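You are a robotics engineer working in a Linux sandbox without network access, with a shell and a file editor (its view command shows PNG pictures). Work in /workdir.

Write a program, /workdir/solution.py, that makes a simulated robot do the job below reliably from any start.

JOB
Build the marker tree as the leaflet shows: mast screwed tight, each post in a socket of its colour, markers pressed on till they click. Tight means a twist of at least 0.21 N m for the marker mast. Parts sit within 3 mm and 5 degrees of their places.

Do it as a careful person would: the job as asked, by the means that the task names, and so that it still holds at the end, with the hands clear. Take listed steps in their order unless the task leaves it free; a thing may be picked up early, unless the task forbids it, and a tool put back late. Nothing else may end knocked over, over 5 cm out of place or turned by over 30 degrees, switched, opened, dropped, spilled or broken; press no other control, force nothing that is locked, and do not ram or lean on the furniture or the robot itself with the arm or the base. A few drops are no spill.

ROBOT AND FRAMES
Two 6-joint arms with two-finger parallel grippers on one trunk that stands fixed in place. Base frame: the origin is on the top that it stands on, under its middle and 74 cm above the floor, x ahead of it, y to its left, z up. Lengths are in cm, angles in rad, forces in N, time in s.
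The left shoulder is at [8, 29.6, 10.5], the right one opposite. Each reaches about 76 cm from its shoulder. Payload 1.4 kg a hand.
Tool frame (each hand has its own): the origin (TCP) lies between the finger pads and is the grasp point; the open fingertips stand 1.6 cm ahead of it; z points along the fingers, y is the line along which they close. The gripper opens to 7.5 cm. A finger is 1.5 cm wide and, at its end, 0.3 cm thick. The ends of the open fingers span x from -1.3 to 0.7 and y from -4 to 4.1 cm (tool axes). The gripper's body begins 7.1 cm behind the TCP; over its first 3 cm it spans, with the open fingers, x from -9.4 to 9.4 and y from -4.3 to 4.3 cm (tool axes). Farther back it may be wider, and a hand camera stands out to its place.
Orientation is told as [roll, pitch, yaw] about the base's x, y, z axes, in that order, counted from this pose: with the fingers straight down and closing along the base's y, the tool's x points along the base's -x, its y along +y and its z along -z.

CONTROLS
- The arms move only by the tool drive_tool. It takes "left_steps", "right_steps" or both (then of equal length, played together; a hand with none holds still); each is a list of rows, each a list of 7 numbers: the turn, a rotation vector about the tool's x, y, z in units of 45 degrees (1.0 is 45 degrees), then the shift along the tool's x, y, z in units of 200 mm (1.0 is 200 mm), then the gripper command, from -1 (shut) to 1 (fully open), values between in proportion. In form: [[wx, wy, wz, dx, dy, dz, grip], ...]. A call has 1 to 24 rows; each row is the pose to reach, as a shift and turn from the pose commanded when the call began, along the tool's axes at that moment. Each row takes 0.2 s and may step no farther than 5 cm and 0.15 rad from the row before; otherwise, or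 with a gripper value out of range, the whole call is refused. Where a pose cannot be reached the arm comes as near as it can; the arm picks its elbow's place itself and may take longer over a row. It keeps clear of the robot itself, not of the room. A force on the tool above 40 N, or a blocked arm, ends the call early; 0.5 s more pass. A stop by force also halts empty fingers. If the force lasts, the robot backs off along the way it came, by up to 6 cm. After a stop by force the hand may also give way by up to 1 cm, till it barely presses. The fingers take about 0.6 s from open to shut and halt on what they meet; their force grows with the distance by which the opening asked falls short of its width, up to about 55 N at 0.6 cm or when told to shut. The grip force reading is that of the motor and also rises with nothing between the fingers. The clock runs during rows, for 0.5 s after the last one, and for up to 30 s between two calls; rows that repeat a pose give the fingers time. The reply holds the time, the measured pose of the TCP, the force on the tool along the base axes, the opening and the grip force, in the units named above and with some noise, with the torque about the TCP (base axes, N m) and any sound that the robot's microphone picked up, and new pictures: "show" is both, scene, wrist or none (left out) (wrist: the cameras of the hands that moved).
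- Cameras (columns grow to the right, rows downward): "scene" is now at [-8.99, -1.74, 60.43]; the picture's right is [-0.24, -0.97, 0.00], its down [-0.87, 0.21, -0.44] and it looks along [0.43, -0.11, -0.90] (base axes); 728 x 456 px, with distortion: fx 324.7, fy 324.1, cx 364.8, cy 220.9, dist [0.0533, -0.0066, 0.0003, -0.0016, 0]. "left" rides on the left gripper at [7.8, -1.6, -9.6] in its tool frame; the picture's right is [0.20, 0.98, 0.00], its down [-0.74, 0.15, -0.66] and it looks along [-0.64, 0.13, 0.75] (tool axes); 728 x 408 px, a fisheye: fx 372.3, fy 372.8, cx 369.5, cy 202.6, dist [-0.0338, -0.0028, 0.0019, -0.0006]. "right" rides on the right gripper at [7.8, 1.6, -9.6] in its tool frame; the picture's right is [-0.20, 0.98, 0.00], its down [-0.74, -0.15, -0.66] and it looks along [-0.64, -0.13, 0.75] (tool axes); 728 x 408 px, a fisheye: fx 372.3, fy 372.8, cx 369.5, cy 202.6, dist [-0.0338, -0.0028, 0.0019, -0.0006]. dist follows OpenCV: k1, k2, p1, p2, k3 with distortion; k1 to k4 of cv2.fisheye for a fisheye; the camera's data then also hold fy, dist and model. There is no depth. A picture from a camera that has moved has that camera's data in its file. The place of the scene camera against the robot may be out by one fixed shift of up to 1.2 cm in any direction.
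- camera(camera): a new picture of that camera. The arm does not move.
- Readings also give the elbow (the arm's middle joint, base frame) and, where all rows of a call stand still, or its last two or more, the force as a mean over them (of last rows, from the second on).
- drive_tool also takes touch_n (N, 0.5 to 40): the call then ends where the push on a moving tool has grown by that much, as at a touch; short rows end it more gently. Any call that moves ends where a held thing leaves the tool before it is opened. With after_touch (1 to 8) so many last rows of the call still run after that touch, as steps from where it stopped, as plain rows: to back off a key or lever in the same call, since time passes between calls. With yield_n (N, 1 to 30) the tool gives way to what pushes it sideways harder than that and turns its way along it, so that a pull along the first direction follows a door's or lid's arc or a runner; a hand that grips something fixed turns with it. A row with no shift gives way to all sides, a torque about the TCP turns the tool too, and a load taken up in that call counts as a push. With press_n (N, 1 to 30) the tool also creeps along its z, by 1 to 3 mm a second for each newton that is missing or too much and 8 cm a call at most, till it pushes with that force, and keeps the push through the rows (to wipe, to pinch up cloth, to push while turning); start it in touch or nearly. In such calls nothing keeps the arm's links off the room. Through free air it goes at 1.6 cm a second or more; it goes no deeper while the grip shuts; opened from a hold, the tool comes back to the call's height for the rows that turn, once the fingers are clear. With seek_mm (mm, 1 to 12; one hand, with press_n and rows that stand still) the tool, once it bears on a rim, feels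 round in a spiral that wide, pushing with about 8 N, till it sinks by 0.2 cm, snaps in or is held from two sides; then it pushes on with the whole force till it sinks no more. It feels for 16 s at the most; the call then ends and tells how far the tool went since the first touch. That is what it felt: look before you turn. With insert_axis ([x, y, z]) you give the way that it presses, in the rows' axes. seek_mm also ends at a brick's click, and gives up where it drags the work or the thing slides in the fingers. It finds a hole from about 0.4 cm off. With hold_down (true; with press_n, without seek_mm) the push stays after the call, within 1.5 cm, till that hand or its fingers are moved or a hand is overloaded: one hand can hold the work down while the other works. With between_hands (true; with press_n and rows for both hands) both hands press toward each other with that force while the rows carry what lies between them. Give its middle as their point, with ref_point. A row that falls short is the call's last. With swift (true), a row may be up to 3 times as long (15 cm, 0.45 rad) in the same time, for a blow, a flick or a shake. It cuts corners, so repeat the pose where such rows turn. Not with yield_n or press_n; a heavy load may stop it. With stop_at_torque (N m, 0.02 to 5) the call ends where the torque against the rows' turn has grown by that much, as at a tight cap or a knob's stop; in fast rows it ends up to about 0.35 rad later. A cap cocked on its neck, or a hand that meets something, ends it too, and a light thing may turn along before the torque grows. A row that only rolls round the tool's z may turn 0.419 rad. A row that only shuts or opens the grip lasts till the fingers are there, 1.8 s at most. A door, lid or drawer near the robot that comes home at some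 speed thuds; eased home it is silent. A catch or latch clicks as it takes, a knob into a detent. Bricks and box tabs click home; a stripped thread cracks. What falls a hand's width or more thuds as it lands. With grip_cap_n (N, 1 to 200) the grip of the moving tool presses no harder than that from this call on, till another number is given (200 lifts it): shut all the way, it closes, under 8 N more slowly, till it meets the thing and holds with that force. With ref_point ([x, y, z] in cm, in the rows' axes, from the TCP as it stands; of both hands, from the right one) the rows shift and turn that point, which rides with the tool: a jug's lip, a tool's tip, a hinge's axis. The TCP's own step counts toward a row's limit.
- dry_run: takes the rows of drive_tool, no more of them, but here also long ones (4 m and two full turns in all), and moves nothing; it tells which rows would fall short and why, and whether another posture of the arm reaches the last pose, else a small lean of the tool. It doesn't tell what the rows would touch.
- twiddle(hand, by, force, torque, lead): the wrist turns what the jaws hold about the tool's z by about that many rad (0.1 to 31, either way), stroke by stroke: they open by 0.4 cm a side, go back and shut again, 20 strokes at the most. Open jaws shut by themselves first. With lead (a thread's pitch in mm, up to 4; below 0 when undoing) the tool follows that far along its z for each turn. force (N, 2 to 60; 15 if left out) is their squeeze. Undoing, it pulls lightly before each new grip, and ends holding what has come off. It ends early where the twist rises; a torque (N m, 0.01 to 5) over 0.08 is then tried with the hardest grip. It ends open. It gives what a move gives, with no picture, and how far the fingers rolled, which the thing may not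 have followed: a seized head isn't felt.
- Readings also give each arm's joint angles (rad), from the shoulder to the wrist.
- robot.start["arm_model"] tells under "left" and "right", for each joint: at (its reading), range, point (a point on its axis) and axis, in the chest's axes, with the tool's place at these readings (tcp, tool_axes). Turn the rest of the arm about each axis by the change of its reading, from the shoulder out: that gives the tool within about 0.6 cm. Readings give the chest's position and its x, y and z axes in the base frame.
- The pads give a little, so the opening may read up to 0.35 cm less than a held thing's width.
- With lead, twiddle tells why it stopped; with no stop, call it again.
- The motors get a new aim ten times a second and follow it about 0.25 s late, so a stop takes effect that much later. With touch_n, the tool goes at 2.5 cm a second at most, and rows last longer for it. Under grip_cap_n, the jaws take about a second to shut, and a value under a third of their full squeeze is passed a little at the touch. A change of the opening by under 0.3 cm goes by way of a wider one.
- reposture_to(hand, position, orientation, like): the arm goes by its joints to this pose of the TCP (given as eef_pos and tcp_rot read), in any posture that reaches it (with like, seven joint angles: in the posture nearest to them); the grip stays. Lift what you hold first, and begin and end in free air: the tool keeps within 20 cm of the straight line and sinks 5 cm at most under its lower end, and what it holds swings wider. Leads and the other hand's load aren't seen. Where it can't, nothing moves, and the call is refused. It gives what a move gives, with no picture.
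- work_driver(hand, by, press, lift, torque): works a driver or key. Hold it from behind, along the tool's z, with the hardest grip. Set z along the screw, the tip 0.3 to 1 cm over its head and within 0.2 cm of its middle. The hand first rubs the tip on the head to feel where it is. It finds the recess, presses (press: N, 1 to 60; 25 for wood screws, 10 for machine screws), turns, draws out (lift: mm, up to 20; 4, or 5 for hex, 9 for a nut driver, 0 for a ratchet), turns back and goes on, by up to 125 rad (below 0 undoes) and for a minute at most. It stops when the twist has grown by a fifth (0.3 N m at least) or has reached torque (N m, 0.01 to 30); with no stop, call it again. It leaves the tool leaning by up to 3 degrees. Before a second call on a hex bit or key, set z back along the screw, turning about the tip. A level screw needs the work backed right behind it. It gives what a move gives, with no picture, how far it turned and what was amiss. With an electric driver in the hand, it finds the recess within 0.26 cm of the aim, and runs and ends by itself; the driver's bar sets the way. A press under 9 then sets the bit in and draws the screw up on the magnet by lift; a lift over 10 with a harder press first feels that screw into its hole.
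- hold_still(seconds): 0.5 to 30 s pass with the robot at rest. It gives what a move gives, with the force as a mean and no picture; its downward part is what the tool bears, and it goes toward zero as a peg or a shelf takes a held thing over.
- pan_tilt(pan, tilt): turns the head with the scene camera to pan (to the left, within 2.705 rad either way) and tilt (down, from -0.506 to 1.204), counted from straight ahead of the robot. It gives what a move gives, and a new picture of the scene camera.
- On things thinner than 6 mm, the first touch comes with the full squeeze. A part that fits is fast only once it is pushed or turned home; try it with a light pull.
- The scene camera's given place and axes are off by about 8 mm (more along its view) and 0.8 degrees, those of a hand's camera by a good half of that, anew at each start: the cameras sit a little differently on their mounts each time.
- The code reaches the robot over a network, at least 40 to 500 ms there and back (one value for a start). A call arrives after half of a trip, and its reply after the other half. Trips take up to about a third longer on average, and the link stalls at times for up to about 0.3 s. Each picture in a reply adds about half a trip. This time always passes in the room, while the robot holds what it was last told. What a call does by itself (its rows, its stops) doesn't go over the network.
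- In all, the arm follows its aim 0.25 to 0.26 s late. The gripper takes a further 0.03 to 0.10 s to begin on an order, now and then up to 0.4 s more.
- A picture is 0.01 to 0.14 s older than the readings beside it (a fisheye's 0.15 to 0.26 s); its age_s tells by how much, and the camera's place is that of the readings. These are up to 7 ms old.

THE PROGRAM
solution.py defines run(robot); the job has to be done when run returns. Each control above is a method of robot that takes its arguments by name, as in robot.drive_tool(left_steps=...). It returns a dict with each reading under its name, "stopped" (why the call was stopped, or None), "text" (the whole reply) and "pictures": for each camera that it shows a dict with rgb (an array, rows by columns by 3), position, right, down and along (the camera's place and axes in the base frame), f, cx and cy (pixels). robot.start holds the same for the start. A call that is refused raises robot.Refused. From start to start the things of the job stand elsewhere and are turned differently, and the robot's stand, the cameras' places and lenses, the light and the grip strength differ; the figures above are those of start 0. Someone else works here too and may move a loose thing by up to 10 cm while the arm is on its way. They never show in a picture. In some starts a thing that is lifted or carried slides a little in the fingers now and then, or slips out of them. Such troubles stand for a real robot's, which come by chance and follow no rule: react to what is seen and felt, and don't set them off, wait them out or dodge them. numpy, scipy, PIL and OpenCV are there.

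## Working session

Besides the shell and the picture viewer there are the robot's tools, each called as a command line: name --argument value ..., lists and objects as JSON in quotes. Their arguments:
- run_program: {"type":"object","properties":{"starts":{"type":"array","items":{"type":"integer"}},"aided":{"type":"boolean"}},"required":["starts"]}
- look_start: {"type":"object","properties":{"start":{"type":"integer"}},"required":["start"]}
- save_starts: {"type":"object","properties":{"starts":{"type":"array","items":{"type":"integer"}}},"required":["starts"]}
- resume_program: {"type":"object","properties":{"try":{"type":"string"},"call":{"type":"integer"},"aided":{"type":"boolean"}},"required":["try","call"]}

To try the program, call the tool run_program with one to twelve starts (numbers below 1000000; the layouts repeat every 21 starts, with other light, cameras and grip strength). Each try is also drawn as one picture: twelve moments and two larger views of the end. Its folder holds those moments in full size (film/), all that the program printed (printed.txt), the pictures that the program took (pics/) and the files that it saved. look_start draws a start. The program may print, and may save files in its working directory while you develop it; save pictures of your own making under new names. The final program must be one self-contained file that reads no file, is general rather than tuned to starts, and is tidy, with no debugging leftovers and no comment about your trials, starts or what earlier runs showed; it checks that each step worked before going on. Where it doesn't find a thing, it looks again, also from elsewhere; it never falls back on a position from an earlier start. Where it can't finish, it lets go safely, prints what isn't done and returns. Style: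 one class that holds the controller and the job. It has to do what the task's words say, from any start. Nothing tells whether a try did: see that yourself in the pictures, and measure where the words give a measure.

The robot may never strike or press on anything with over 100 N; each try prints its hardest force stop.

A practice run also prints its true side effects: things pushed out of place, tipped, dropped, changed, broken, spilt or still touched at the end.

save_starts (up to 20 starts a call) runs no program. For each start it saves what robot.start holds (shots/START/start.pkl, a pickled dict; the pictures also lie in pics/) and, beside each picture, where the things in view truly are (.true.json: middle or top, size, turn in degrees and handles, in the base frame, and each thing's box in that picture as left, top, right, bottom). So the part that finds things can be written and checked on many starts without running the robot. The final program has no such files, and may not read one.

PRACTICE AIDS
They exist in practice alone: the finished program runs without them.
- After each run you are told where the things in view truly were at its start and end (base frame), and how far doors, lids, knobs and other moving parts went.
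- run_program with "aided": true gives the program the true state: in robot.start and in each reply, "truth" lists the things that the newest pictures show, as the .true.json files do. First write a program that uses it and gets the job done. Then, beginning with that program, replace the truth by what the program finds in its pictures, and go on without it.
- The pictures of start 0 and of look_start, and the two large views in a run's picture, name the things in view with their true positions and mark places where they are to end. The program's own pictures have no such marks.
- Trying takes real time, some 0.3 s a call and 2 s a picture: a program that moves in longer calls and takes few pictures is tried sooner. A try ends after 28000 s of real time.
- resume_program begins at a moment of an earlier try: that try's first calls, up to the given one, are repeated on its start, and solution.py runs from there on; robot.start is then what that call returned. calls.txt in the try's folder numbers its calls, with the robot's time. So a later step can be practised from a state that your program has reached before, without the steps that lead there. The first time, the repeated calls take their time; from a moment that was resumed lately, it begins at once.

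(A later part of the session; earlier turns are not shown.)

```bash
cd /workdir/dev; cat src/70_job.py | sed -n 420,560p; cat src/50_move.py
```

```text
    def tighten(self):
        """Turns the mast by its hub, with as many grips as it takes, until the twist is high enough."""
        mast, how = self.mast, HANDLING["hub"]
        grips = self.grips(mast, how, np.radians([-30, -24, -18, 18, 26]))
        tools = self.world(mast) @ grips
        steps = np.stack([tools @ lift(-HOVER), tools @ lift(-2.2), *(np.roll(tools, n, 1) for n in range(6))], 2)
        for attempt in range(10):
            costs = np.array([[self.rate(hand, steps[:, :, :count], how.opening, [mast]) + 8 - count
                               for count in (8, 6, 4)] for hand in self.hands]).min(1)
            if not np.isfinite(costs.min()):
                raise RuntimeError("no room to grasp the mast's hub")
            arm, way, yaw = np.unravel_index(costs.argmin(), costs.shape)
            hand = self.hands[arm]
            self.grasp(hand, mast, how, grips[way, yaw])
            torque = self.wrench(hand, inverse(lift(mast.pose[2, 3])) @ mast.pose @ grips[way, yaw], how.opening)
            self.let_go(hand)
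            if torque > max(TIGHTENING - 0.04 * attempt, TIGHT + 0.08):
                return
        raise RuntimeError("the mast doesn't get tight")

    def wrench(self, hand, grip, opening):
        """Turns the grasped hub in small steps as far as there is room; gives the twist that was reached."""
        torques, reached = [0, 0], 0
        for yaw in np.arange(0, max(self.sweep(hand, grip, opening)[1], -1.8), -0.06):
            self.turn(hand, grip, yaw, yaw - 0.06, step=0.02)
            torques.append(hand.torque[2])
            reached = max(reached, np.median(torques[-3:]))
            if reached > TIGHTENING:
                break
        self.slide(hand, self.world(hand))
        return reached

    # ------------------------------------------------------------ the job

    def assign_seats(self):
        """Gives each part its seat, and lists the parts in the leaflet's order, the low ones of a kind first."""
        along = (inverse(self.world(self.base)) @ self.world(self.rack))[:2, 0]
        key = spin(np.round(np.arctan2(along[1], along[0]) / (np.pi / 2)) * np.pi / 2)
        length = {post.number: POST_LENGTH[colour] for post, colour in zip(self.posts, COLOURS)}
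        posts = sorted(self.posts, key=lambda post: length[post.number])
        small = sorted(self.small, key=lambda marker: norm(self.middle(marker) - self.middle(self.base)))
        seats = [(self.spider, self.base, lift(SPIDER_LEVEL) @ key), (self.collar, self.base, lift(COLLAR_LEVEL)),
                 (self.mast, self.base, lift(THREAD_START)), (self.large, self.mast, lift(MAST_LENGTH - PIN_LENGTH))]
        seats += [(post, self.spider, frame((*socket, SOCKET_DEPTH))) for post, socket in zip(self.posts, SOCKETS)]
        seats += [(marker, post, lift(length[post.number] - PIN_LENGTH)) for marker, post in zip(small, posts)]
        for part, home, seat in seats:
            part.home, part.seat = home, seat
        self.parts = [self.spider, self.collar, self.mast, *posts, *small, self.large]

    def in_the_way(self, part):
        """Whether a loose part would hinder the spider, or be hard to grasp beside the growing tree."""
        if part.parent is not None or norm((self.middle(part) - self.middle(self.base))[:2]) > 18:
            return False
        before, cost = self.snapshot(), self.plan(part, False).cost
        for earlier in self.parts[:self.parts.index(part)]:
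            self.put(earlier, earlier.home, earlier.seat, np.zeros(6))
        spider, own = (self.moved_beads(self.world(body), body.shape.beads) for body in (self.spider, part))
        under = np.min(cdist(spider[:, :2], own[:, :2]) - spider[:, 3:] - own[:, 3]) < 0.8
        hard = self.plan(part, False).cost > cost + 2.5
        self.restore(before)
        return under or hard

    def clear_away(self, part):
        if not part.known:
            self.search([part])
        if part.parent is None and self.in_the_way(part):
            self.pick(part, self.best_plan(part, direct=False))
        if part.parent in self.hands:
            self.put_down(part.parent)

    def recover(self):
        """After a hitch: takes note of a part that has left the fingers, and backs the last hand off."""
        hand, posture = self.aim
        self.barred.append((hand, posture))
        if hand.held is not None and not self.clasps(hand):
            self.lose(hand.held)
            hand.held = None
        cramped = self.gaps(hand, hand.q[None], hand.width, load=hand.held).min() < 1
        if hand.held is not None and cramped and not self.pull_up(hand, 2) and hand.held is self.mast:
            self.slide(hand, self.world(hand))
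            self.note_seated(hand)
        if hand.held is None and hand.opening == 0:
            self.set_opening(hand, min(hand.width + 1.8, 7.5))
        if hand.held is None and cramped:
            self.slide(hand, self.world(hand) @ lift(-2.5), 0.4)

    def persist(self, step, *arguments):
        """Tries a step again and again, each time from the state that the last try left."""
        self.barred = []
        for tries_left in range(TRIES, -1, -1):
            try:
                return step(*arguments)
            except RuntimeError:
                with suppress(RuntimeError):
                    self.recover()
                if not tries_left:
                    raise

    def withdraw(self):
        """Puts down whatever is still held and takes both hands away from the tree."""
        for hand in self.hands:
            with suppress(RuntimeError):
                if hand.held is not None:
                    self.put_down(hand)
            with suppress(RuntimeError):
                self.set_opening(hand, max(hand.opening, 3.5))
                self.park(hand)

    def build(self):
        done = []
        try:
            self.wake()
            self.persist(self.survey)
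            self.assign_seats()
            for part in self.parts[1:]:
                with suppress(RuntimeError):
                    self.persist(self.clear_away, part)
            for part in self.parts:
                self.persist(self.mount, part)
                if part is self.mast:
                    self.persist(self.tighten)
                done.append(part)
            print("The marker tree is built.")
        except (RuntimeError, LookupError) as error:
            print(f"Stopped: {error}. Not done:", ", ".join(part.name for part in self.parts if part not in done))
        self.withdraw()


def run(robot):
    TreeBuilder(robot).build()
    # ------------------------------------------------------------ keeping clear

    def own_gaps(self, hand, q, width):
        """How far the beads from the forearm out are from where the controller refuses to go."""
        shoulder, upper, *outer = self.arm_beads(hand, q, width, true=False)
        group = np.repeat(np.arange(len(outer)), [beads.shape[1] for beads in outer])
        beads, inner = np.concatenate(outer, 1), np.concatenate([shoulder, upper], 1)
        points, radii = beads[..., :3], beads[..., 3] + np.array([-0.8, 0, 0.4, 0.5])[group]
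        gaps = np.min([distance(solid, points) for solid in SHUNNED], 0)
        between = norm(points[:, group > 1, None] - inner[:, None, :, :3]) - inner[:, None, :, 3]
        gaps[:, group > 1] = np.minimum(gaps[:, group > 1], between.min(2) + 0.3)
        return gaps - radii

    def other(self, hand):
        return self.hands[hand is self.hands[0]]

    def obstacles(self):
        return [body for body in self.bodies if body.shape is not None and body.known and body.parent not in self.hands]

    def gaps(self, hand, q, width, touch=(), load=None, alone=False):
        """Free distance of each bead of the arm and of its load, at each posture. The fingers may touch
        some things. An arm that is alone counts on the other one being folded away."""
        groups = self.arm_beads(hand, q, width)[1:]
        if load is not None:
            groups.append(self.moved_beads(self.tool_at(hand, q) @ load.pose, load.shape.beads))
        group = np.repeat(np.arange(len(groups)), [g.shape[1] for g in groups])
        beads = np.concatenate(groups, 1)
        points, radii = beads[..., :3], beads[..., 3] + np.array([0.5, 0.5, 0.4, 0.2, 0, 0])[group]
        gaps = points[..., 2] - radii - np.where(group > 0, self.floor, 0) + 0.15 * (group == 4)
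        if self.wall is not None:
            gaps = np.minimum(gaps, self.wall.offset - points @ self.wall.normal - radii)
        other, outer = self.other(hand), (group > 0) & (group < 5)
        gaps[:, outer] = np.minimum(gaps[:, outer], self.own_gaps(hand, q, width))
        gaps, points, radii = gaps.ravel(), points.reshape(-1, 3), radii.ravel()
        group = np.tile(group, len(q))
        theirs = self.arm_beads(other, self.folded(other, 0) if alone else other.q, other.width)
        theirs = np.vstack(theirs[:2] if alone else theirs[:5])
        gaps = np.minimum(gaps, (cdist(points, theirs[:, :3]) - theirs[:, 3]).min(1) - radii - 1)
        things = self.obstacles()
        poses = [self.world(body) for body in things]
        ranges = cdist([apply(pose, body.shape.centre)[0] for body, pose in zip(things, poses)], points) - radii
        for body, pose, away in zip(things, poses, ranges):
            near = away < body.shape.radius + 4
            if body in touch:
                near &= group != 4
            elif body is hand.foot:
                near &= group > 1
            near = np.flatnonzero(near)
            if len(near):
                local = apply(inverse(pose), points[near])
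                nearest = np.min([distance(solid, local) for solid in body.shape.solids], 0)
                gaps[near] = np.minimum(gaps[near], nearest - radii[near] - 1.5 * (body is self.leaflet))
        return gaps.reshape(len(q), -1)

    def rate(self, hand, tools, width, touch=()):
        """Cost of having the tool pass through each row of poses; infinite where it can't."""
        q = self.joints_for(hand, tools.reshape(-1, *tools.shape[-3:]))
        room = joint_room(q).min(1)
        cost = np.full(len(q), np.inf)
        usable = np.flatnonzero(room > 0.03)
        for rows in np.array_split(usable, 1 + len(usable) // 200) if len(usable) else ():
            gaps = self.gaps(hand, q[rows].reshape(-1, 6), width, touch, alone=True).reshape(len(rows), -1)
            crowding = np.sort(np.exp(-np.maximum(gaps, 0) / 0.5), 1)[:, -20:].sum(1) / 5
            crowding += 60 * np.maximum(0.15 - gaps.min(1), 0)
            heading, *_, bend, roll = q[rows, 0].T
            twisting = 0.15 * roll ** 2 + 0.45 * (bend - np.pi / 2) ** 2 + 4 * np.maximum(heading - 1.8, 0)
            failed = sum(4 * np.exp(-self.span(q[rows, 0], posture) ** 2 / 150) for arm, posture in self.barred if arm is hand)
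            cost[rows] = np.where(gaps.min(1) > -0.3, crowding + twisting + failed + 3 * np.exp(-room[rows] / 0.08), np.inf)
        return cost.reshape(tools.shape[:-3])

    def route(self, hand, goal):
        """Postures through which straight joint moves lead freely to a goal, or None. Trees of short
        moves grow from both ends till they meet. The way has to get clearer as it leaves its ends."""
        ends = np.array([hand.q, goal])
        tools = self.tool_at(hand, ends)
        tight = self.gaps(hand, ends, hand.width, load=hand.held).min(1)

        def free(first, last, steps):
            if len(first) == 0:
                return np.zeros(0, bool)
            q = np.linspace(last, first, steps, endpoint=False, axis=1).reshape(-1, 6)
            away = cdist(self.tool_at(hand, q)[:, :3, 3], tools[:, :3, 3])
            margin = np.minimum((tight - 0.1 + widening * away).min(1), 2.0)
            good = self.gaps(hand, q, hand.width, load=hand.held).min(1) > margin
            return (good & (joint_room(q) > min(0.03, joint_room(ends).min() - 0.01))).reshape(-1, steps).all(1)

        def shortened(way):
            for far in range(len(way) - 1, 0, -1):
                if free(way[:1], way[far:far + 1], 3 + int(self.span(way[0], way[far]))):
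                    rest = shortened(way[far:]) if far < len(way) - 1 else []
                    return None if rest is None else [way[far]] + rest
            return None

        exits = np.vstack([[tools @ lift(-away), lift(away) @ tools] for away in (3, 6, 10)]).reshape(-1, 4, 4)
        nodes, trails, fresh = ends, [[0], [1]], np.arange(2)
        for widening in np.geomspace(0.22, 0.03, 60):
            trees = np.array([trail[0] for trail in trails])
            apart = self.span(nodes[fresh, None], nodes) + 1e4 * (trees[fresh, None] == trees)
            order = np.argsort(apart.min(1))[:30]
            firsts, lasts = fresh[order], apart.argmin(1)[order]
            joined = free(nodes[firsts], nodes[lasts], 12)
            for first, last in list(zip(firsts[joined], lasts[joined]))[:4]:
                out, back = sorted([trails[first], trails[last]])
                postures = shortened(nodes[out + back[::-1]])
                if postures is not None:
                    return postures
            aims = np.vstack([self.joints_for(hand, exits)[:12 * (len(nodes) == 2)], self.wander(hand, ends, nodes)])
            aims = aims[joint_room(aims) > 0.03]
            apart = self.span(aims[:, None], nodes) + 1e4 * (trees != self.random.integers(2, size=(len(aims), 1)))
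            roots = apart.argmin(1)
            aims = nodes[roots] + (aims - nodes[roots]) * np.minimum(15 / apart.min(1, keepdims=True), 1)
            for steps in (1, 12):
                good = free(nodes[roots], aims, steps)
                roots, aims = roots[good], aims[good]
            fresh = len(nodes) + np.arange(len(aims))
            trails += [trails[root] + [node] for root, node in zip(roots, fresh)]
            nodes = np.vstack([nodes, aims])
        return None

    def wander(self, hand, ends, nodes, count=50):
        """Random postures: near known ones, between two ends, and with the arm drawn in on the way."""
        between = ends[0] + self.random.uniform(-0.3, 1.3, (count, 1)) * (ends[1] - ends[0])
        drawn_in = between * [1, 0, 0, 0, 0, 1] + [0, -0.7, 2, 1.2, np.pi / 2, 0]
        scatter = self.random.normal(size=(3 * count, 6)) * self.random.uniform(0.1, 0.7, (3 * count, 1))
        return np.vstack([self.random.choice(nodes, count), between, drawn_in]) + scatter * [0.5, 1, 1, 1, 0.7, 1.3]

    @staticmethod
    def span(first, last):
        """Roughly how far the hand's parts move between two postures."""
        return norm((last - first) * [45, 45, 35, 24, 17, 12])

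    # ------------------------------------------------------------ moving

    def play(self, hand, postures, **options):
        """Commands a posture for each row. Gives False if a torque that was asked for stops the arm,
        and raises RuntimeError if anything else does."""
        for first in range(0, len(postures), 24):
            rows = np.asarray(postures[first:first + 24])
            steps = twist(inverse(links(hand.side, hand.command)[-1]) @ links(hand.side, rows)[-1])
            grip = np.full((len(rows), 1), np.clip(hand.opening / 3.75 - 1, -1, 1))
            steps = np.hstack([steps[:, 3:] / (np.pi / 4), steps[:, :3] / 20, grip])
            try:
                reply = self.call("drive_tool", **{hand.name + "_steps": steps.tolist()}, **options)
            except self.robot.Refused as refusal:
                raise RuntimeError(f"a move was refused: {refusal}") from refusal
            hand.command = rows[-1]
            if reply["stopped"] or "out of reach" in reply["text"]:
                hand.command, hand.synced = hand.q, False
                if options and "torque" in str(reply["stopped"]):
                    return False
                raise RuntimeError(f"the {hand.name} arm stopped short: {reply['stopped'] or 'out of reach'}")
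        return True

    def sync(self, hand):
        """Makes the commanded pose known again if it isn't, by commanding the pose that the arm has."""
        if hand.synced:
            return
        tool = links(hand.side, hand.q)[-1]
        orientation = Rotation.from_matrix((tool @ DOWN)[:3, :3]).as_euler("xyz")
        hand.command, hand.trim = hand.q, np.zeros(6)
        try:
            self.call("reposture_to", hand=hand.name, position=tool[:3, 3].tolist(), orientation=orientation.tolist())
            hand.synced = True
        except self.robot.Refused:
            hand.synced = False

    def paced(self, hand, first, last, speed):
        """Rows for a straight joint move that starts and ends gently."""
        tools = links(hand.side, np.linspace(first, last, 21))[-1]
        steps = twist(inverse(tools[:-1]) @ tools[1:])
        rows = 20 * np.pi / 2 * max(norm(steps[:, :3]).max() / speed, norm(steps[:, 3:]).max() / 0.135)
        return first + ease(int(rows) + 2)[:, None] * (last - first)

    def travel(self, hand, goal):
        """Takes the arm to a posture by a free way."""
        self.aim = hand, goal
        self.sync(hand)
        postures = self.route(hand, goal)
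        if postures is None:
            raise RuntimeError(f"no free way for the {hand.name} arm")
        stops = [hand.command] + postures
        hand.trim = np.zeros(6)
        self.play(hand, np.vstack([self.paced(hand, a, b, 4.2) for a, b in zip(stops, stops[1:])] + [goal]))

    def pushing(self, hand, q, force):
        """What to add to a posture's command so that the soft joints push the tool with a force."""
        point = links(hand.side, q)[-1][:3, 3]
        return joint_twists(hand.side, q).T @ np.r_[force, np.cross(point, force)] / STIFFNESS

    def slide(self, hand, tool, speed=0.8, push=0.0, shake=0.0):
        """Moves the tool on a straight line, ending with a push downward or with a fading shake
        that frees the joints from their friction."""
        self.sync(hand)
        start = self.world(hand)
        way = twist(inverse(start) @ tool)
        shares = ease(int(max(norm(way[:3]) / speed, norm(way[3:]) / 0.08, abs(push) / 3)) + 2)[:, None]
        q = self.joints_for(hand, start @ frame(shares * way[:3], shares * way[3:]))
        if joint_room(q).min() < -0.03:
            raise RuntimeError(f"the {hand.name} arm can't reach there")
        extra = hand.trim + self.pushing(hand, q[-1], -push * UP)
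        rows = q + (1 - shares) * (hand.command - hand.q) + shares * extra
        waves = np.array([1, 1, -1, -1] * 3) * np.linspace(1, 0, 12) if shake else np.zeros(1)
        rows = np.vstack([rows, rows[-1] + shake * np.outer(waves, [0.7, 1, -1, 1, 1, 1])])
        self.play(hand, np.clip(rows, JOINT_LOW + 0.005, JOINT_HIGH - 0.005))

    def settle(self, hand, tool, within, point=np.zeros(3)):
        """Brings the tool to a pose in free air until a point that rides with it is within some distance."""
        for attempt in range(4):
            self.slide(hand, tool, shake=0.008)
            if norm((apply(self.world(hand), point) - apply(tool, point))[0] * [1, 1, 0.4]) < within:
                break
            miss = np.clip(self.joints_for(hand, tool) - hand.q, -0.02, 0.02)
            hand.trim = np.clip(hand.trim + miss / (attempt + 2), -0.03, 0.03)

    def set_opening(self, hand, opening):
        if opening != hand.opening:
            self.sync(hand)
            hand.opening = opening
            self.play(hand, [hand.command] * 2)
```

```bash
cd /workdir/dev; cat harness.py x11.py x12.py st.py
```

```text
# ======================= dev harness =======================
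import pickle as _pk, os as _os, time as _tm, traceback as _tb, functools as _ft
np.set_printoptions(precision=2, suppress=True, linewidth=200)
def _extra(o):
    return [l for l in o.get('text','').split('\n') if l and not l.startswith(('left_','right_','chest','head pan','time_s')) and 'joints allow' not in l]
class Dev(TreeBuilder):
    ncalls=0; now=0.; npic=0; depth=0; verbose=True
    def __getstate__(s):
        d=dict(s.__dict__); d.pop('robot',None); d['sounds']=''; return d
    def say(s,*a):
        open('trace.txt','a').write(f'[{s.ncalls} {s.now:.0f}s] '+'  '*s.depth+' '.join(str(x) for x in a)+'\n')
    def call(s,control,**k):
        o=super().call(control,**k); s.ncalls+=1; s.now=o.get('time_s',s.now); s.last=o.get('truth')
        if s.last: s.truths={**getattr(s,'truths',{}),**{(t['name'],tuple(t['centre'])):t for t in s.last}}
        x=_extra(o)
        if s.now>getattr(s,'cap',2700): s.cap=1e9; raise LookupError('dev time cap')
        if (x and control not in('camera','pan_tilt')) or o.get('stopped'): s.say('TEXT',control,o.get('stopped'),x)
        return o
    def view_of(s,name,picture):
        v=super().view_of(name,picture); s.npic+=1; v.n=s.npic
        _os.makedirs('v',exist_ok=True); p=dict(picture); p['rgb']=cv2.imencode('.jpg',picture['rgb'],[cv2.IMWRITE_JPEG_QUALITY,97,cv2.IMWRITE_JPEG_SAMPLING_FACTOR,cv2.IMWRITE_JPEG_SAMPLING_FACTOR_444])[1]
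        d=s.__getstate__(); d['cov']=s.cov
        _pk.dump((d,name,p),open(f'v/{s.npic}.pkl','wb')); return v
    def see(s,view,*a):
        v=super().see(view,*a)
        s.say(f'pic {view.n} {view.camera.name}',' '.join(f"{s.tag(s.bodies[i])}:{int(x*99)}" for i,x in view.scores.items())); return v
    def find(s,view,body):
        r=super().find(view,body)
        if r: s.say('found',s.tag(body),s.world(body)[:3,3],f'{view.scores[body.number]:.2f} tilt {np.degrees(tilt(s.world(body))):.0f}')
        return r
    def tag(s,b): return ''.join(w[0] for w in b.name.split())+str(b.number) if ' ' in b.name else b.name[:4]
    def fmt(s,x):
        if isinstance(x,Record): return s.tag(x) if hasattr(x,'number') else '.'
        if isinstance(x,np.ndarray) and x.shape==(4,4): return str(x[:3,3])
        if isinstance(x,np.ndarray) and x.size>6: return '..'
        if isinstance(x,(tuple,list)): return '('+','.join(s.fmt(y) for y in x[:4])+')'
        return f'{x:.2f}' if isinstance(x,float) else str(x)
    def compare(s):
        out=[]
        for b in s.parts+[s.leaflet]:
            if not b.known: out.append(s.tag(b)+':?'); continue
            c=apply(s.world(b),b.shape.centre)[0]; T=[np.array(k[1]) for k in getattr(s,'truths',{}) if k[0].endswith(b.name)]
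            if T:
                e=min(norm((t-c)[:2]) for t in T)
                if e>(1.5 if b is not s.leaflet else 2.5): out.append(f'{s.tag(b)}:{e:.1f}')
        return ' '.join(out)
    def checkpoint(s,name):
        _pk.dump(s.__getstate__(),open(f'ck_{name}.pkl','wb')); s.say('CHECKPOINT',name,'call',s.ncalls)
    def off(s,hand):
        p=hand.held
        if p is None or not hasattr(p,'home'): return ''
        o=s.offset(p)
        if norm(o[:3,3])>8: return ''
        J=s.relative(p.home,p)[1]
        return f'off {o[:3,3]} tilt {np.degrees(tilt(o)):.1f} sd {np.sqrt(np.diag(J@s.cov@J.T))[:3]}'
    def slide(s,hand,tool,*a,**k):
        super().slide(hand,tool,*a,**k); T=s.world(hand)
        s.say('slide',k or '','miss',T[:3,3]-tool[:3,3],'F',hand.force,'w',hand.width,s.off(hand))
    def turn(s,hand,grip,a,b,*r,**k):
        x=super().turn(hand,grip,a,b,*r,**k); s.say(f'turn {a:.2f} {b:.2f}',x,'F',hand.force,'T',hand.torque,'w',hand.width,'mast z',f'{s.mast.pose[2,3]:.2f}'); return x
    def check_load(s,hand):
        p=hand.held; P=p.pose
        try: v=super().check_load(hand)
        finally: s.say('  held',p.pose[:3,3],p.pose[:3,2],s.off(hand),'MOVED'*bool(norm(apply(P,p.shape.beads[:,:3])-apply(p.pose,p.shape.beads[:,:3])).max()>.25),s.terr(p),s.terr(getattr(p,'home',None)))
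        return v
    def terr(s,p):
        if p is None or p is s.base or not s.last: return ''
        h={'spider':1.9,'collar':.9,'mast':10.7,'small marker':2.03,'large marker':2.95}.get(p.name) or POST_LENGTH[p.name.split()[0]]
        c=apply(s.world(p),np.array([0,0,h/2]))[0]; T=[t for t in s.last if t['name'].endswith(p.name)]
        if not T: return ''
        t=min(T,key=lambda t:norm(t['centre']-c)); return f"E{np.round(t['centre']-c,1)} t{t['tilt']}/{np.degrees(tilt(s.world(p))):.0f}"
    def learn_from_rim(s,hand):
        super().learn_from_rim(hand); s.say('  rim',s.off(hand),s.terr(hand.held),s.terr(hand.held.home))
    def plan(s,part,direct,thorough=False,how=None):
        t=_tm.process_time(); p=super().plan(part,direct,thorough,how); x=''
        if hasattr(p,'hand'): T=s.world(part)@p.grip; x=f'{p.hand.name} z {T[:3,2]} x {T[:3,0]}'
        s.say('plan',s.tag(part),'direct' if direct else 'relay','thorough'*thorough,how.height if how else '',f'{p.cost:.1f}',x,f'cpu {_tm.process_time()-t:.1f}'); return p
    drop=None; carrying=False
    def carry(s,hand):
        s.carrying=True
        try: return super().carry(hand)
        finally: s.carrying=False
    def play(s,hand,postures,**k):
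        if s.carrying and hand.held is not None and hand.held.name==s.drop and len(postures)>6:
            s.drop=None; cut=int(len(postures)*np.random.default_rng(len(postures)).uniform(.25,.9)); super().play(hand,postures[:cut])
            hand.opening=hand.width+1.5; super().play(hand,[hand.command]*2); hand.opening=0; super().play(hand,[hand.command]*3)
            raise RuntimeError(f'DEV DROP of {hand.held.name} at {s.middle(hand.held)}')
        return super().play(hand,postures,**k)
    def recover(s):
        s.hitches=getattr(s,'hitches',0)+1; return super().recover()
    def assign_seats(s):
        super().assign_seats(); print('survey',f'{s.now:.0f}s',s.compare()); s.checkpoint('survey')
    def persist(s,step,*a):
        r=super().persist(step,*a)
        if step.__name__ in ('mount','tighten'): s.checkpoint(s.tag(a[0]) if a else 'tight')
        return r
    def go_on(s,stop=None):
        try:
            for part in s.parts:
                if part.parent is not part.home: s.persist(s.mount,part)
                if part is s.mast and not _os.environ.get('TIGHT') and not any(p.parent is p.home for p in s.posts): s.persist(s.tighten)
                if s.tag(part)==stop: break
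        except (RuntimeError,LookupError) as e: print('Stopped',e)
        s.withdraw()
    def withdraw(s):
        super().withdraw(); print(f'end {s.now:.0f}s calls {s.ncalls} pics {s.npic} hitches',getattr(s,'hitches',0))
def _traced(name):
    f=getattr(Dev,name)
    def g(s,*a,**k):
        s.say(name,*[s.fmt(x) for x in a]); s.depth+=1; t=_tm.process_time()
        try:
            r=f(s,*a,**k)
            if r is not None: s.say('->',s.fmt(r),f'cpu {_tm.process_time()-t:.1f}')
            return r
        except RuntimeError as e:
            if not hasattr(e,'said'): s.say('RAISE',e); e.said=1; print(f'[{s.ncalls}] {name}:',e)
            raise
        finally: s.depth-=1
    g.__name__=name; setattr(Dev,name,g)
for _n in 'survey travel grasp pick carry insert line_up let_go mount search screw tighten wrench sweep confirm recover put_down clear_away withdraw look_from_aside'.split():
    if hasattr(Dev,_n): _traced(_n)
def restore(robot,path):
    d=Dev.__new__(Dev); d.__dict__.update(_pk.load(open(path,'rb'))); d.robot=robot; d.depth=0; d.read(robot.start); return d
def restore_pic(robot,run,n):
    d=Dev.__new__(Dev); d.__dict__.update(_pk.load(open(f'/workdir/runs/{run}/v/{n}.pkl','rb'))[0]); d.robot=robot; d.depth=0; d.read(robot.start); d.cap=d.now+1500
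    for x in d.bodies:
        if x.name in SHAPES: x.shape=SHAPES[x.name]
    return d
def run(robot):
    d=Dev(robot)
    try: d.build()
    except Exception: _tb.print_exc(); d.say(_tb.format_exc()); d.checkpoint('crash')
def layout_of(robot):
    import json
    def key(T): return {(t['name'],round(t['centre'][0]),round(t['centre'][1])) for t in T}
    K=key(robot.start['truth'])
    return max(range(21),key=lambda n:len(K&key(json.load(open(f'/workdir/shots/{n}/pics/000_scene.true.json'))['things'])))
DROPS={2:'red post',5:'small marker',11:'mast',12:'blue post',13:'yellow post',14:'collar',15:'small marker',18:'large marker',19:'mast',9:'blue post',7:'yellow post'}
def run(robot):
    d=Dev(robot)
    try: n=layout_of(robot); d.drop=DROPS.get(n); print('layout',n,d.drop)
    except Exception as e: print('no layout',e,_os.getcwd())
    try: d.build()
    except Exception: _tb.print_exc(); d.say(_tb.format_exc()); d.checkpoint('crash')
# per-run: descents per part, rim events, MOVED events, thuds, tightening
import sys,re,glob
for d in sorted(sum((glob.glob(f'/workdir/runs/{a}_start*') for a in sys.argv[1:]),[]),key=lambda s:int(s.split('start')[-1])):
    part=None; n={}; ev=[]
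    for l in open(d+'/trace.txt'):
        m=re.match(r'\[(\d+) (\d+)s\] ( *)(.*)',l)
        if not m: continue
        t=m[4]
        if t.startswith(('mount','clear_away')): part=t.split()[1]
        if t.startswith('tighten'): part='tight'
        if t.startswith('slide') and '0.006' in t: n[part]=n.get(part,0)+1
        if 'MOVED' in t: ev.append(f'MOVED:{part}@{m[1]}')
        if t.startswith('put_down'): ev.append(f'down:{part}')
        if t.startswith('TEXT') and 'snap' not in t and 'torque grew' not in t: ev.append(f'{part}@{m[1]}:'+re.sub(r'drive_tool|None','',t[5:70]).strip())
        if part=='tight' and t.startswith('-> ') : ev.append(t.split()[1])
    print(d.split('/')[-1],{k:v for k,v in n.items() if v>1},' '.join(ev))
```

```bash
cd /workdir/dev; grep -n "mount spid" -A75 ../runs/030_start55/trace.txt | cut -c1-220 | head -130; sed -n 1,270p src/20_models.py | grep -n "HANDLING" -A16 | head -60
```

```text
64:[32 87s] mount spid
65-[32 87s]   plan spid relay   1.0 left z [ 0.12 -0.17 -0.98] x [-0.57  0.8  -0.21] cpu 0.1
66-[32 87s]   plan spid direct   1.2 right z [ 0.21  0.02 -0.98] x [-0.98 -0.08 -0.21] cpu 0.1
67-[32 87s]   pick spid .
68-[32 87s]     grasp righ spid . [1.49 2.83 1.76]
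69-[33 89s]       travel righ [0.87 0.07 1.97 0.87 1.68 0.78]
70-[36 96s]       pic 15 right fing:92 base:63 rack:72 spid:93 rp21:88 bp22:62 yp23:67 rp24:66 bp25:43 yp26:20 lm20:79 sm27:90 sm30:99 sm32:99
71-[37 99s]       slide  miss [-0.22  0.08  0.12] F [-0.5  0.6  0.8] w 2.67 
72-[38 103s]       slide {'shake': 0.008} miss [-0.06  0.02 -0.03] F [-1.2 -0.7 -1.3] w 2.67 
73-[39 103s]       pic 16 right fing:95 base:62 rack:76 spid:91 rp21:87 bp22:64 yp23:90 rp24:94 yp26:51 sm30:99 sm32:66
74-[40 107s]       slide {'shake': 0.008} miss [-0.    0.07 -0.02] F [1.6 1.5 0.2] w 2.67 
75-[42 110s]     slide  miss [-0.05 -0.05 -0.36] F [-0.5  0.2 -1.8] w 1.11 
76-[43 110s]     pic 17 right spid:90 fing:92 base:63 rack:74 rp21:87 bp22:55 yp23:92 rp24:77 bp25:91 yp26:18 sm30:99 sm32:92
77-[43 110s]       held [ 3.47 -0.01  1.05] [-0.21 -0.   -0.98]   E[ 0.5 -0.8 -0. ] t0/0 
78-[43 110s]   carry righ
79-[43 110s]     travel righ [0.32 0.01 1.93 0.9  1.54 0.02]
80-[44 115s]     -> True cpu 0.4
81-[44 115s]   insert righ
82-[45 115s]     pic 18 right spid:90 fing:90 base:92 rack:99 bp22:95 yp23:94 rp24:89 bp25:62 yp26:55 sm28:99 sm30:99 sm31:99 sm32:99
83-[45 115s]       held [ 3.47 -0.01  1.05] [-0.21 -0.   -0.98] off [0.07 0.05 4.52] tilt 0.4 sd [0.03 0.03 0.04]  E[ 0.6 -0.6 -0.1] t0/0 
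84-[45 115s]     line_up righ 3.10
85-[46 119s]       slide {'shake': 0.008} miss [-0.02 -0.01 -0.06] F [-1.4 -1.1 -0.6] w 1.11 off [-0.01 -0.03  3.05] tilt 0.1 sd [0.04 0.04 0.04]
86-[47 119s]       pic 19 right spid:91 fing:88 base:89 rack:91 rp21:73 bp22:84 yp23:89 rp24:88 bp25:52 yp26:50 sm28:99 sm30:99 sm31:99 sm32:99
87-[47 119s]         held [ 3.47 -0.02  1.05] [-0.21 -0.   -0.98] off [ 0.01 -0.03  3.04] tilt 0.1 sd [0.03 0.03 0.04]  E[ 0.6 -0.6 -0.1] t0/0 
88-[48 124s]     slide {'shake': 0.006} miss [-0.1  -0.1  -0.14] F [ 0.5  0.7 -0.1] w 1.11 off [-0.   -0.15  2.33] tilt 0.4 sd [0.04 0.04 0.04]
89-[49 128s]     slide {'push': 3.0} miss [-0.29 -0.17  0.95] F [ 0.8  0.9 11.1] w 1.11 off [-0.08 -0.33  0.96] tilt 0.2 sd [0.04 0.04 0.04]
90-[50 130s]     slide {'push': 6} miss [-0.3  -0.14  0.78] F [ 0.1 -0.1 10.5] w 1.11 off [-0.11 -0.32  0.79] tilt 0.2 sd [0.04 0.05 0.04]
91-[51 130s]     pic 20 right spid:88 fing:87 base:52 rack:93 rp21:70 bp22:68 yp23:73 rp24:79 bp25:50 yp26:44 sm28:94 sm30:99 sm31:99 sm32:98
92-[51 130s]       held [ 3.45 -0.02  0.83] [-0.26  0.   -0.97] off [-0.08 -0.27  1.07] tilt 3.0 sd [0.06 0.07 0.09] MOVED E[ 0.6 -0.6  0.1] t3/3 
93-[52 133s]     slide  miss [-0.06 -0.02 -0.39] F [ 0.8  0.6 -2.2] w 1.11 off [-0.11 -0.34  3.4 ] tilt 3.7 sd [0.07 0.07 0.09]
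94-[52 133s]     look_from_aside righ
95-[52 133s]       travel left [ 1.26  0.31  1.19  1.25  1.63 -0.81]
96-[55 141s]       pic 21 left fing:85 base:59 rack:83 foot:87 spid:98 coll:96 sm27:99 sm29:99 sm31:99
97-[55 141s]       travel left [-0.   -0.14  1.64  1.39  1.57 -0.  ]
98-[57 149s]     line_up righ 3.10
99-[58 152s]       slide {'shake': 0.008} miss [-0.15 -0.07 -0.08] F [-0.6 -0.3 -0.1] w 1.11 off [-0.05 -0.17  3.04] tilt 0.4 sd [0.05 0.04 0.04]
100-[59 156s]       slide {'shake': 0.008} miss [ 0.03  0.07 -0.06] F [-1.5 -0.7 -1.3] w 1.11 off [-0.03  0.07  3.04] tilt 0.2 sd [0.05 0.04 0.04]
101-[60 156s]       pic 22 right spid:89 fing:88 base:88 rack:78 rp21:91 bp22:79 yp23:91 rp24:87 bp25:43 yp26:49 sm28:93 sm30:99 sm31:99 sm32:92
102-[60 156s]         held [ 3.43 -0.03  0.88] [-0.26  0.   -0.97] off [-0.03  0.07  3.04] tilt 0.2 sd [0.03 0.03 0.04]  E[ 0.5 -0.6  0. ] t0/0 
103-[61 161s]     slide {'shake': 0.006} miss [0.01 0.06 0.03] F [-0.3 -0.2 -0.3] w 1.11 off [-0.04  0.06  2.48] tilt 0.2 sd [0.04 0.04 0.04]
104-[62 164s]     slide {'push': 3.0} miss [-0.33 -0.08  0.89] F [0.  0.8 9.7] w 1.11 off [-0.18 -0.3   0.92] tilt 0.5 sd [0.04 0.04 0.05]
105-[63 166s]     slide {'push': 6} miss [-0.32 -0.13  0.83] F [-3.6 -1.8 11.5] w 1.11 off [-0.14 -0.32  0.83] tilt 0.1 sd [0.05 0.05 0.05]
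106-[64 166s]     pic 23 right spid:84 fing:88 base:35 rack:83 rp21:67 bp22:62 yp23:64 rp24:67 bp25:46 yp26:34 sm28:44 sm30:91 sm31:98 sm32:98
107-[64 166s]       held [ 3.42 -0.03  0.78] [-0.28  0.   -0.96] off [-0.1  -0.3   0.96] tilt 1.4 sd [0.04 0.04 0.04] MOVED E[ 0.5 -0.6  0.2] t1/1 
108-[65 170s]     slide  miss [ 0.07  0.05 -0.23] F [-0.6 -0.3 -2.5] w 1.11 off [-0.09 -0.22  3.54] tilt 1.6 sd [0.04 0.05 0.05]
109-[65 170s]     line_up righ 3.10
110-[66 174s]       slide {'shake': 0.008} miss [ 0.02 -0.01 -0.1 ] F [ 1.2  0.2 -0.3] w 1.11 off [ 0.03 -0.    3.01] tilt 0.3 sd [0.05 0.05 0.05]
111-[67 174s]       pic 24 right spid:88 fing:88 base:88 rack:70 rp21:90 bp22:75 yp23:87 rp24:84 bp25:44 yp26:45 sm28:99 sm30:99 sm31:99 sm32:87
112-[67 174s]         held [ 3.41 -0.03  0.75] [-0.29  0.   -0.96] off [ 0.01 -0.01  3.01] tilt 0.6 sd [0.04 0.04 0.05]  E[ 0.6 -0.6 -0.1] t1/1 
113-[68 179s]     slide {'shake': 0.006} miss [-0.01 -0.1  -0.08] F [ 1.  -0.9 -0.8] w 1.11 off [-0.12 -0.1   2.37] tilt 0.2 sd [0.04 0.04 0.05]
114-[69 182s]     slide {'push': 3.0} miss [-0.4 -0.1  1. ] F [ 0.   0.4 10.9] w 1.11 off [-0.23 -0.36  1.02] tilt 0.3 sd [0.05 0.05 0.05]
115-[70 184s]     slide {'push': 6} miss [-0.43 -0.11  0.88] F [-1.8  0.8 13. ] w 1.11 off [-0.24 -0.38  0.9 ] tilt 0.3 sd [0.05 0.05 0.05]
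116-[71 184s]     pic 25 right spid:84 fing:88 base:28 rack:85 rp21:67 bp22:61 yp23:63 rp24:67 bp25:50 yp26:42 sm28:49 sm30:99 sm31:98 sm32:99
117-[71 184s]       held [ 3.41 -0.02  0.72] [-0.3   0.   -0.95] off [-0.26 -0.27  0.97] tilt 0.6 sd [0.04 0.04 0.05]  E[ 0.5 -0.6  0.2] t1/1 
118-[72 188s]     slide  miss [-0.04 -0.   -0.44] F [-0.5 -0.1 -1.1] w 1.11 off [-0.29 -0.31  3.33] tilt 1.0 sd [0.05 0.05 0.05]
119-[72 188s]     look_from_aside righ
120-[72 188s]       travel left [ 1.33  0.01  1.65  0.89  2.03 -0.03]
121-[74 193s]       pic 26 left fing:90 base:64 rack:79 foot:89 spid:97 coll:99 sm27:92 sm28:99 sm29:99 sm30:99 sm31:99
122-[74 193s]       travel left [-0.   -0.14  1.64  1.39  1.57 -0.  ]
123-[75 199s]     line_up righ 3.10
124-[76 203s]       slide {'shake': 0.008} miss [-0.01  0.09 -0.14] F [-0.2  0.1 -0.8] w 1.11 off [-0.08  0.06  2.96] tilt 0.3 sd [0.04 0.04 0.04]
125-[77 206s]       slide {'shake': 0.008} miss [-0.03 -0.06 -0.12] F [-1.1 -0.3 -2. ] w 1.11 off [ 0.01 -0.06  2.99] tilt 0.1 sd [0.05 0.04 0.04]
126-[78 206s]       pic 27 right spid:87 fing:88 base:86 rack:89 rp21:77 bp22:78 yp23:90 rp24:85 bp25:45 yp26:41 sm28:93 sm30:99 sm31:99 sm32:99
127-[78 206s]         held [ 3.41 -0.02  0.71] [-0.3   0.   -0.95] off [ 0.04 -0.08  2.98] tilt 0.2 sd [0.03 0.03 0.04]  E[ 0.5 -0.6 -0. ] t0/0 
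128-[79 211s]     slide {'shake': 0.006} miss [-0.01 -0.06  0.04] F [ 1.1  0.3 -0.5] w 1.11 off [-0.04 -0.    2.49] tilt 0.0 sd [0.04 0.04 0.04]
129-[80 214s]     slide {'push': 3.0} miss [-0.34 -0.11  0.98] F [-0.4  0.1 10.3] w 1.11 off [-0.17 -0.32  0.99] tilt 0.2 sd [0.04 0.04 0.04]
130-[81 216s]     slide {'push': 6} miss [-0.07 -0.05 -0.07] F [1.2 1.  5.4] w 1.11 off [-0.02 -0.09 -0.05] tilt 0.4 sd [0.04 0.05 0.04]
131-[82 216s]     pic 28 right spid:85 fing:88 base:36 rack:58 rp21:84 bp22:60 yp23:66 rp24:78 bp25:58 yp26:43 sm28:99 sm30:97 sm31:99 sm32:99
132-[82 216s]       held [ 3.41 -0.02  0.69] [-0.3   0.   -0.95] off [-0.01 -0.05 -0.02] tilt 0.7 sd [0.03 0.04 0.04]  E[ 0.6 -0.6  0.1] t1/1 
133-[83 219s]   slide  miss [0.07 0.01 0.07] F [-3.9 -1.9 -2.8] w 1.11 off [0.03 0.01 0.04] tilt 0.6 sd [0.04 0.04 0.04]
134-[83 219s]   let_go righ
135-[85 222s]     slide  miss [-0.01 -0.04 -0.12] F [-0.1 -0.2 -0.8] w 2.72 
136-[85 222s]   confirm spid
137-[86 222s]     pic 29 right fing:89 base:59 rack:76 spid:94 rp21:86 bp22:78 yp23:89 rp24:80 bp25:45 yp26:41 sm28:99 sm29:99 sm30:99 sm31:99 sm32:99
138-[86 222s] CHECKPOINT spid call 86
139-[86 222s] mount coll
90:HANDLING = {
91-    "spider": Record(width=1.16, opening=2.7, height=0.5, lowest=0.15, travel=2.75, push=6, rests=[0]),
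92-    "collar": Record(width=2.99, opening=4.5, height=0.55, lowest=0.17, travel=1.6, push=4, rests=[0]),
93-    "mast": Record(width=0.71, opening=3.2, height=6.2, lowest=2.7, travel=0.25, push=3, rests=[0, 1.675]),
94-    "hub": Record(width=2.75, opening=4.5, height=1.1, lowest=0.25),
95-    **{colour + " post": Record(width=1.23, opening=2.8, height=3.15, lowest=1.85, travel=1.33, push=12, rests=[1.58, 0])
96-       for colour in POST_LENGTH},
97-    **{size + " marker": Record(width=2 * radius, opening=2 * radius + 1.5, height=height, lowest=0.25,
98-                                travel=PIN_LENGTH, push=8, rests=[0, 0.15, 1.25, 1.5, 1.8])
99-       for size, radius, height in (("small", 0.954, 1.075), ("large", 1.397, 1.556))},
100-}
101-
102-
103-def spare_holds(form):
104-    """Holds all along a part, for when it has fallen where it can't be held as usual."""
105-    heights, radii = form.beads[:, 2], form.beads[:, 3]
106-    return [Record(width=None, opening=2 * radii[abs(heights - height) < 1.3].max() + 1.3, height=height, lowest=-5)
```

```bash
cd /workdir/dev; sed -n 1,135p src/20_models.py
```

```text
# ---------------------------------------------------------------- the things of the job

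POST_LENGTH = {"red": 5.5, "yellow": 7.5, "blue": 9.7}
COLOURS = ["red", "blue", "yellow"] * 2  # round the spider and along the rack
ARM_ANGLES = np.arange(6) * np.pi / 3 + [0, 0.0375, -0.0322, 0.0525, -0.0375, 0.0307]
SOCKETS = np.c_[np.cos(ARM_ANGLES), np.sin(ARM_ANGLES)] * np.c_[[8.376, 5.993, 7.812, 6.626, 8.012, 5.781]]
CUPS = np.c_[(np.arange(6) - 2.5) * 4.9, np.zeros(6)]
MAST_LENGTH, PIN_LENGTH = 10.7, 0.72


def spider_shape():
    solids = [cylinder("black", 2.1, 0, 1.12), box("gap", -0.69, 0.69, -0.69, 0.69, 1.12, 1.125)]
    for colour, angle, socket in zip(COLOURS, ARM_ANGLES, SOCKETS):
        solids += [box("black", 1.9, norm(socket) - 0.5, -0.58, 0.58, 0, 0.8, spin(angle)),
                   cylinder("black", 0.93, 0, 0.35, *socket), cylinder(colour, 0.93, 0.35, 1.81, *socket),
                   cylinder("hole", 0.4, 1.81, 1.815, *socket)]
    return shape(*solids)


def pin_solids(length):
    shoulder = length - PIN_LENGTH
    return cylinder("steel", 0.48, shoulder - 0.21, shoulder), cylinder("steel", 0.185, shoulder, length - 0.1)


def post_shape(colour):
    length = POST_LENGTH[colour]
    return shape(cylinder("steel", 0.38, 0.03, 1.42), cylinder(colour, 0.625, 1.42, 3.48), cylinder(colour, 0.52, 3.48, 3.6),
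                 cylinder("black", 0.318, 3.6, length - PIN_LENGTH - 0.21), *pin_solids(length))


SHAPES = {
    "base": shape(box("steel", -3.46, 3.46, -3.46, 3.46, 0, 0.78), cylinder("steel", 1.6, 0.78, 2.3),
                  box("steel", -0.65, 0.65, -0.65, 0.65, 2.3, 3.1), cylinder("steel", 0.38, 3.1, 5.13),
                  *[cylinder("black", 0.31, 0.78, 0.8, x, y) for x in (-2.6, 2.6) for y in (-2.6, 2.6)]),
    "rack": shape(box("wood", -13.83, 13.94, -7.67, 1.67, 0, 0.585),
                  *[cylinder("wood", 0.99, 0.585, 2.04, x) for x, _ in CUPS],
                  *[cylinder("plug", 0.15, 0.585, 1.2, x, -6) for x, _ in CUPS]),
    "block": shape(box("wood", -5, 5, -2, 2, 0, 0.585)),
    "leaflet": shape(prism("white", (-21, 21, -9.65, 9.65, 0), (-21, 21, 3.6, 3.9, 26.5))),
    "spider": spider_shape(),
    "collar": shape(cylinder("white", 1.495, 0, 0.87), cylinder("bore", 0.43, 0.87, 0.875),
                    cylinder("bore", 0.43, -0.005, 0)),
    "mast": shape(cylinder("green", 1.02, 0, 0.47), cylinder("green", 1.375, 0.47, 1.64),
                  cylinder("green", 0.755, 1.64, 2.39), cylinder("black", 0.356, 2.39, 9.8), *pin_solids(MAST_LENGTH)),
    **{colour + " post": post_shape(colour) for colour in POST_LENGTH},
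    "small marker": shape(ball("grey", 0.954, (0, 0, 1.075)), cylinder("foot", 0.567, 0, 0.4)),
    "large marker": shape(ball("grey", 1.397, (0, 0, 1.556)), cylinder("foot", 0.6, 0, 0.4)),
}


def ring(radius, height, count=12):
    return spin(np.arange(count) * 2 * np.pi / count)[:, :3, 0] * radius + height * UP


def grid(xs, ys, zs):
    return np.stack(np.meshgrid(xs, ys, zs, indexing="ij"), -1).reshape(-1, 3).astype(float)


def border(x0, x1, y0, y1):
    return np.vstack([grid(np.linspace(x0, x1, 6), (y0, y1), 0), grid((x0, x1), np.linspace(y0, y1, 5)[1:-1], 0)])


def coloured(places, heights):
    return {colour: np.array([(*place, z) for place, own in zip(places, COLOURS) if own == colour for z in heights])
            for colour in POST_LENGTH}


PROBES = {  # points of each thing by the hue that a picture shows there; a search starts from the first hue
    "base": {"pale": grid((-3, -1.5, 0, 1.5, 3), (-3, -1.5, 0, 1.5, 3), 0.78), "table": border(-4.6, 4.6, -4.6, 4.6)},
    "rack": {**coloured(CUPS, (3.0, 3.8)), "wood": grid(np.linspace(-13, 13, 9), (-7, -5, -3), 0.585)},
    "block": {"wood": grid((-4.4, -2, 0, 2, 4.4), (-1.4, 0, 1.4), 0.585), "table": border(-6, 6, -3, 3)},
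    "leaflet": {"pale": np.array([(x, 0.506 * z - 9.65, z) for x in np.linspace(-20, 20, 11) for z in (0.7, 2, 6, 14)]),
                "table": np.vstack([grid(np.linspace(-22, 22, 12), (-11, -13), 0), grid((-22.5, 22.5), (-10, -9), 0)])},
    "spider": {**coloured(SOCKETS, (1.0, 1.6)), "black": np.c_[np.vstack([SOCKETS * 0.4, SOCKETS * 0.6]), np.full(12, 0.6)]},
    "collar": {"pale": ring(1.05, 0.8), "ground": ring(2.3, 0.4)},
    "mast": {"green": ring(0.9, 1.1), "black": grid(0, 0, np.linspace(4, 9, 6))},
    **{colour + " post": {colour: grid(0, 0, (1.9, 2.3, 2.7, 3.1)), "not table": grid(0, 0, np.linspace(0.4, length - 0.8, 9))}
       for colour, length in POST_LENGTH.items()},
    "small marker": {"pale": np.vstack([ring(0.45, 1.3, 6), ring(0, 1.1, 1)]), "ground": ring(1.75, 1.075)},
    "large marker": {"pale": np.vstack([ring(0.95, 1.8, 8), ring(0, 1.6, 1)]), "ground": ring(2.4, 1.556)},
}
LYING = {"mast": frame((0, 0, 1.5), (0, np.radians(96), 0)),
         **{colour + " post": frame((0, 0, 0.63), (0, np.radians(90.5), 0)) for colour in POST_LENGTH}}
MARKER_RESTS = np.array([np.eye(4)] + [spin(heading) @ spin(slant, LEFT) for slant in np.radians(np.arange(68, 180, 12))
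                                       for heading in np.arange(0, 2 * np.pi, 0.22 / np.sin(slant))])

# How each part is held and mounted: its width between the pads, the opening with which the fingers come,
# the height on its axis at which it is held, the lowest height that a fingertip may reach, how far it
# slides onto its seat, the push that seats it, and the slants at which it may be put down, the best first.
HANDLING = {
    "spider": Record(width=1.16, opening=2.7, height=0.5, lowest=0.15, travel=2.75, push=6, rests=[0]),
    "collar": Record(width=2.99, opening=4.5, height=0.55, lowest=0.17, travel=1.6, push=4, rests=[0]),
    "mast": Record(width=0.71, opening=3.2, height=6.2, lowest=2.7, travel=0.25, push=3, rests=[0, 1.675]),
    "hub": Record(width=2.75, opening=4.5, height=1.1, lowest=0.25),
    **{colour + " post": Record(width=1.23, opening=2.8, height=3.15, lowest=1.85, travel=1.33, push=12, rests=[1.58, 0])
       for colour in POST_LENGTH},
    **{size + " marker": Record(width=2 * radius, opening=2 * radius + 1.5, height=height, lowest=0.25,
                                travel=PIN_LENGTH, push=8, rests=[0, 0.15, 1.25, 1.5, 1.8])
       for size, radius, height in (("small", 0.954, 1.075), ("large", 1.397, 1.556))},
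}


def spare_holds(form):
    """Holds all along a part, for when it has fallen where it can't be held as usual."""
    heights, radii = form.beads[:, 2], form.beads[:, 3]
    return [Record(width=None, opening=2 * radii[abs(heights - height) < 1.3].max() + 1.3, height=height, lowest=-5)
            for height in np.arange(0.6, heights.max(), 1.0)]


SPARE_HOLDS = {name: spare_holds(SHAPES[name]) for name in LYING}
SPIDER_LEVEL, COLLAR_LEVEL, THREAD_START, MAST_LEVEL, SOCKET_DEPTH = 2.42, 3.55, 4.95, 4.42, 0.48
THREAD_TURNS = 26  # rad from the thread's start until the mast is snug
TIGHT, TIGHTENING = 0.21, 0.42  # N m: what the job asks, and the reading that leaves room for the joints' friction
HOVER = 4.5
TRIES, INSERT_TRIES = 12, 3
LEANS = np.radians([-25, -12, 0, 12, 22, 30, 37, 44])
YAWS = np.radians(np.arange(0, 360, 15))

# ---------------------------------------------------------------- the robot's own shape

FINGER_TIP = 1.55
FINGER_SECTIONS = np.array([  # z, from x, to x, inner y, outer y beyond half the opening
    (1.46, -0.53, 0.64, 0.0, 0.28), (-1.21, -2.89, 0.64, 0.07, 0.757), (-5.5, -6.15, 0.67, 0.34, 2.52)])
COLUMN = shape(cylinder("robot", 5.2, 0, 1.6), cylinder("robot", 3.8, 0, 9),
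               prism("robot", (-2.5, 2.5, -2.5, 2.5, 6), (-18, -13, -2.5, 2.5, 54)))
FOOT = shape(box("black", -3.55, 3.55, -10.05, 10.05, 0, 0.1), cylinder("robot", 4.1, 0, 6))
SHUNNED = [*COLUMN.solids, ball("robot", 8, (-11, 0, 59)),
           *(box("robot", 2.4, 9.6, y - 10.2, y + 10.2, 0, 6.7) for y in (-30, 30))]


def finger_shape(width):
    solids = []
    for side in (-1, 1):
        cuts = [(x0, x1, *sorted(side * (width / 2 + np.array(ys))), z) for z, x0, x1, *ys in FINGER_SECTIONS]
        solids += [prism("black", cuts[1], cuts[0]), prism("black", cuts[2], cuts[1])]
```

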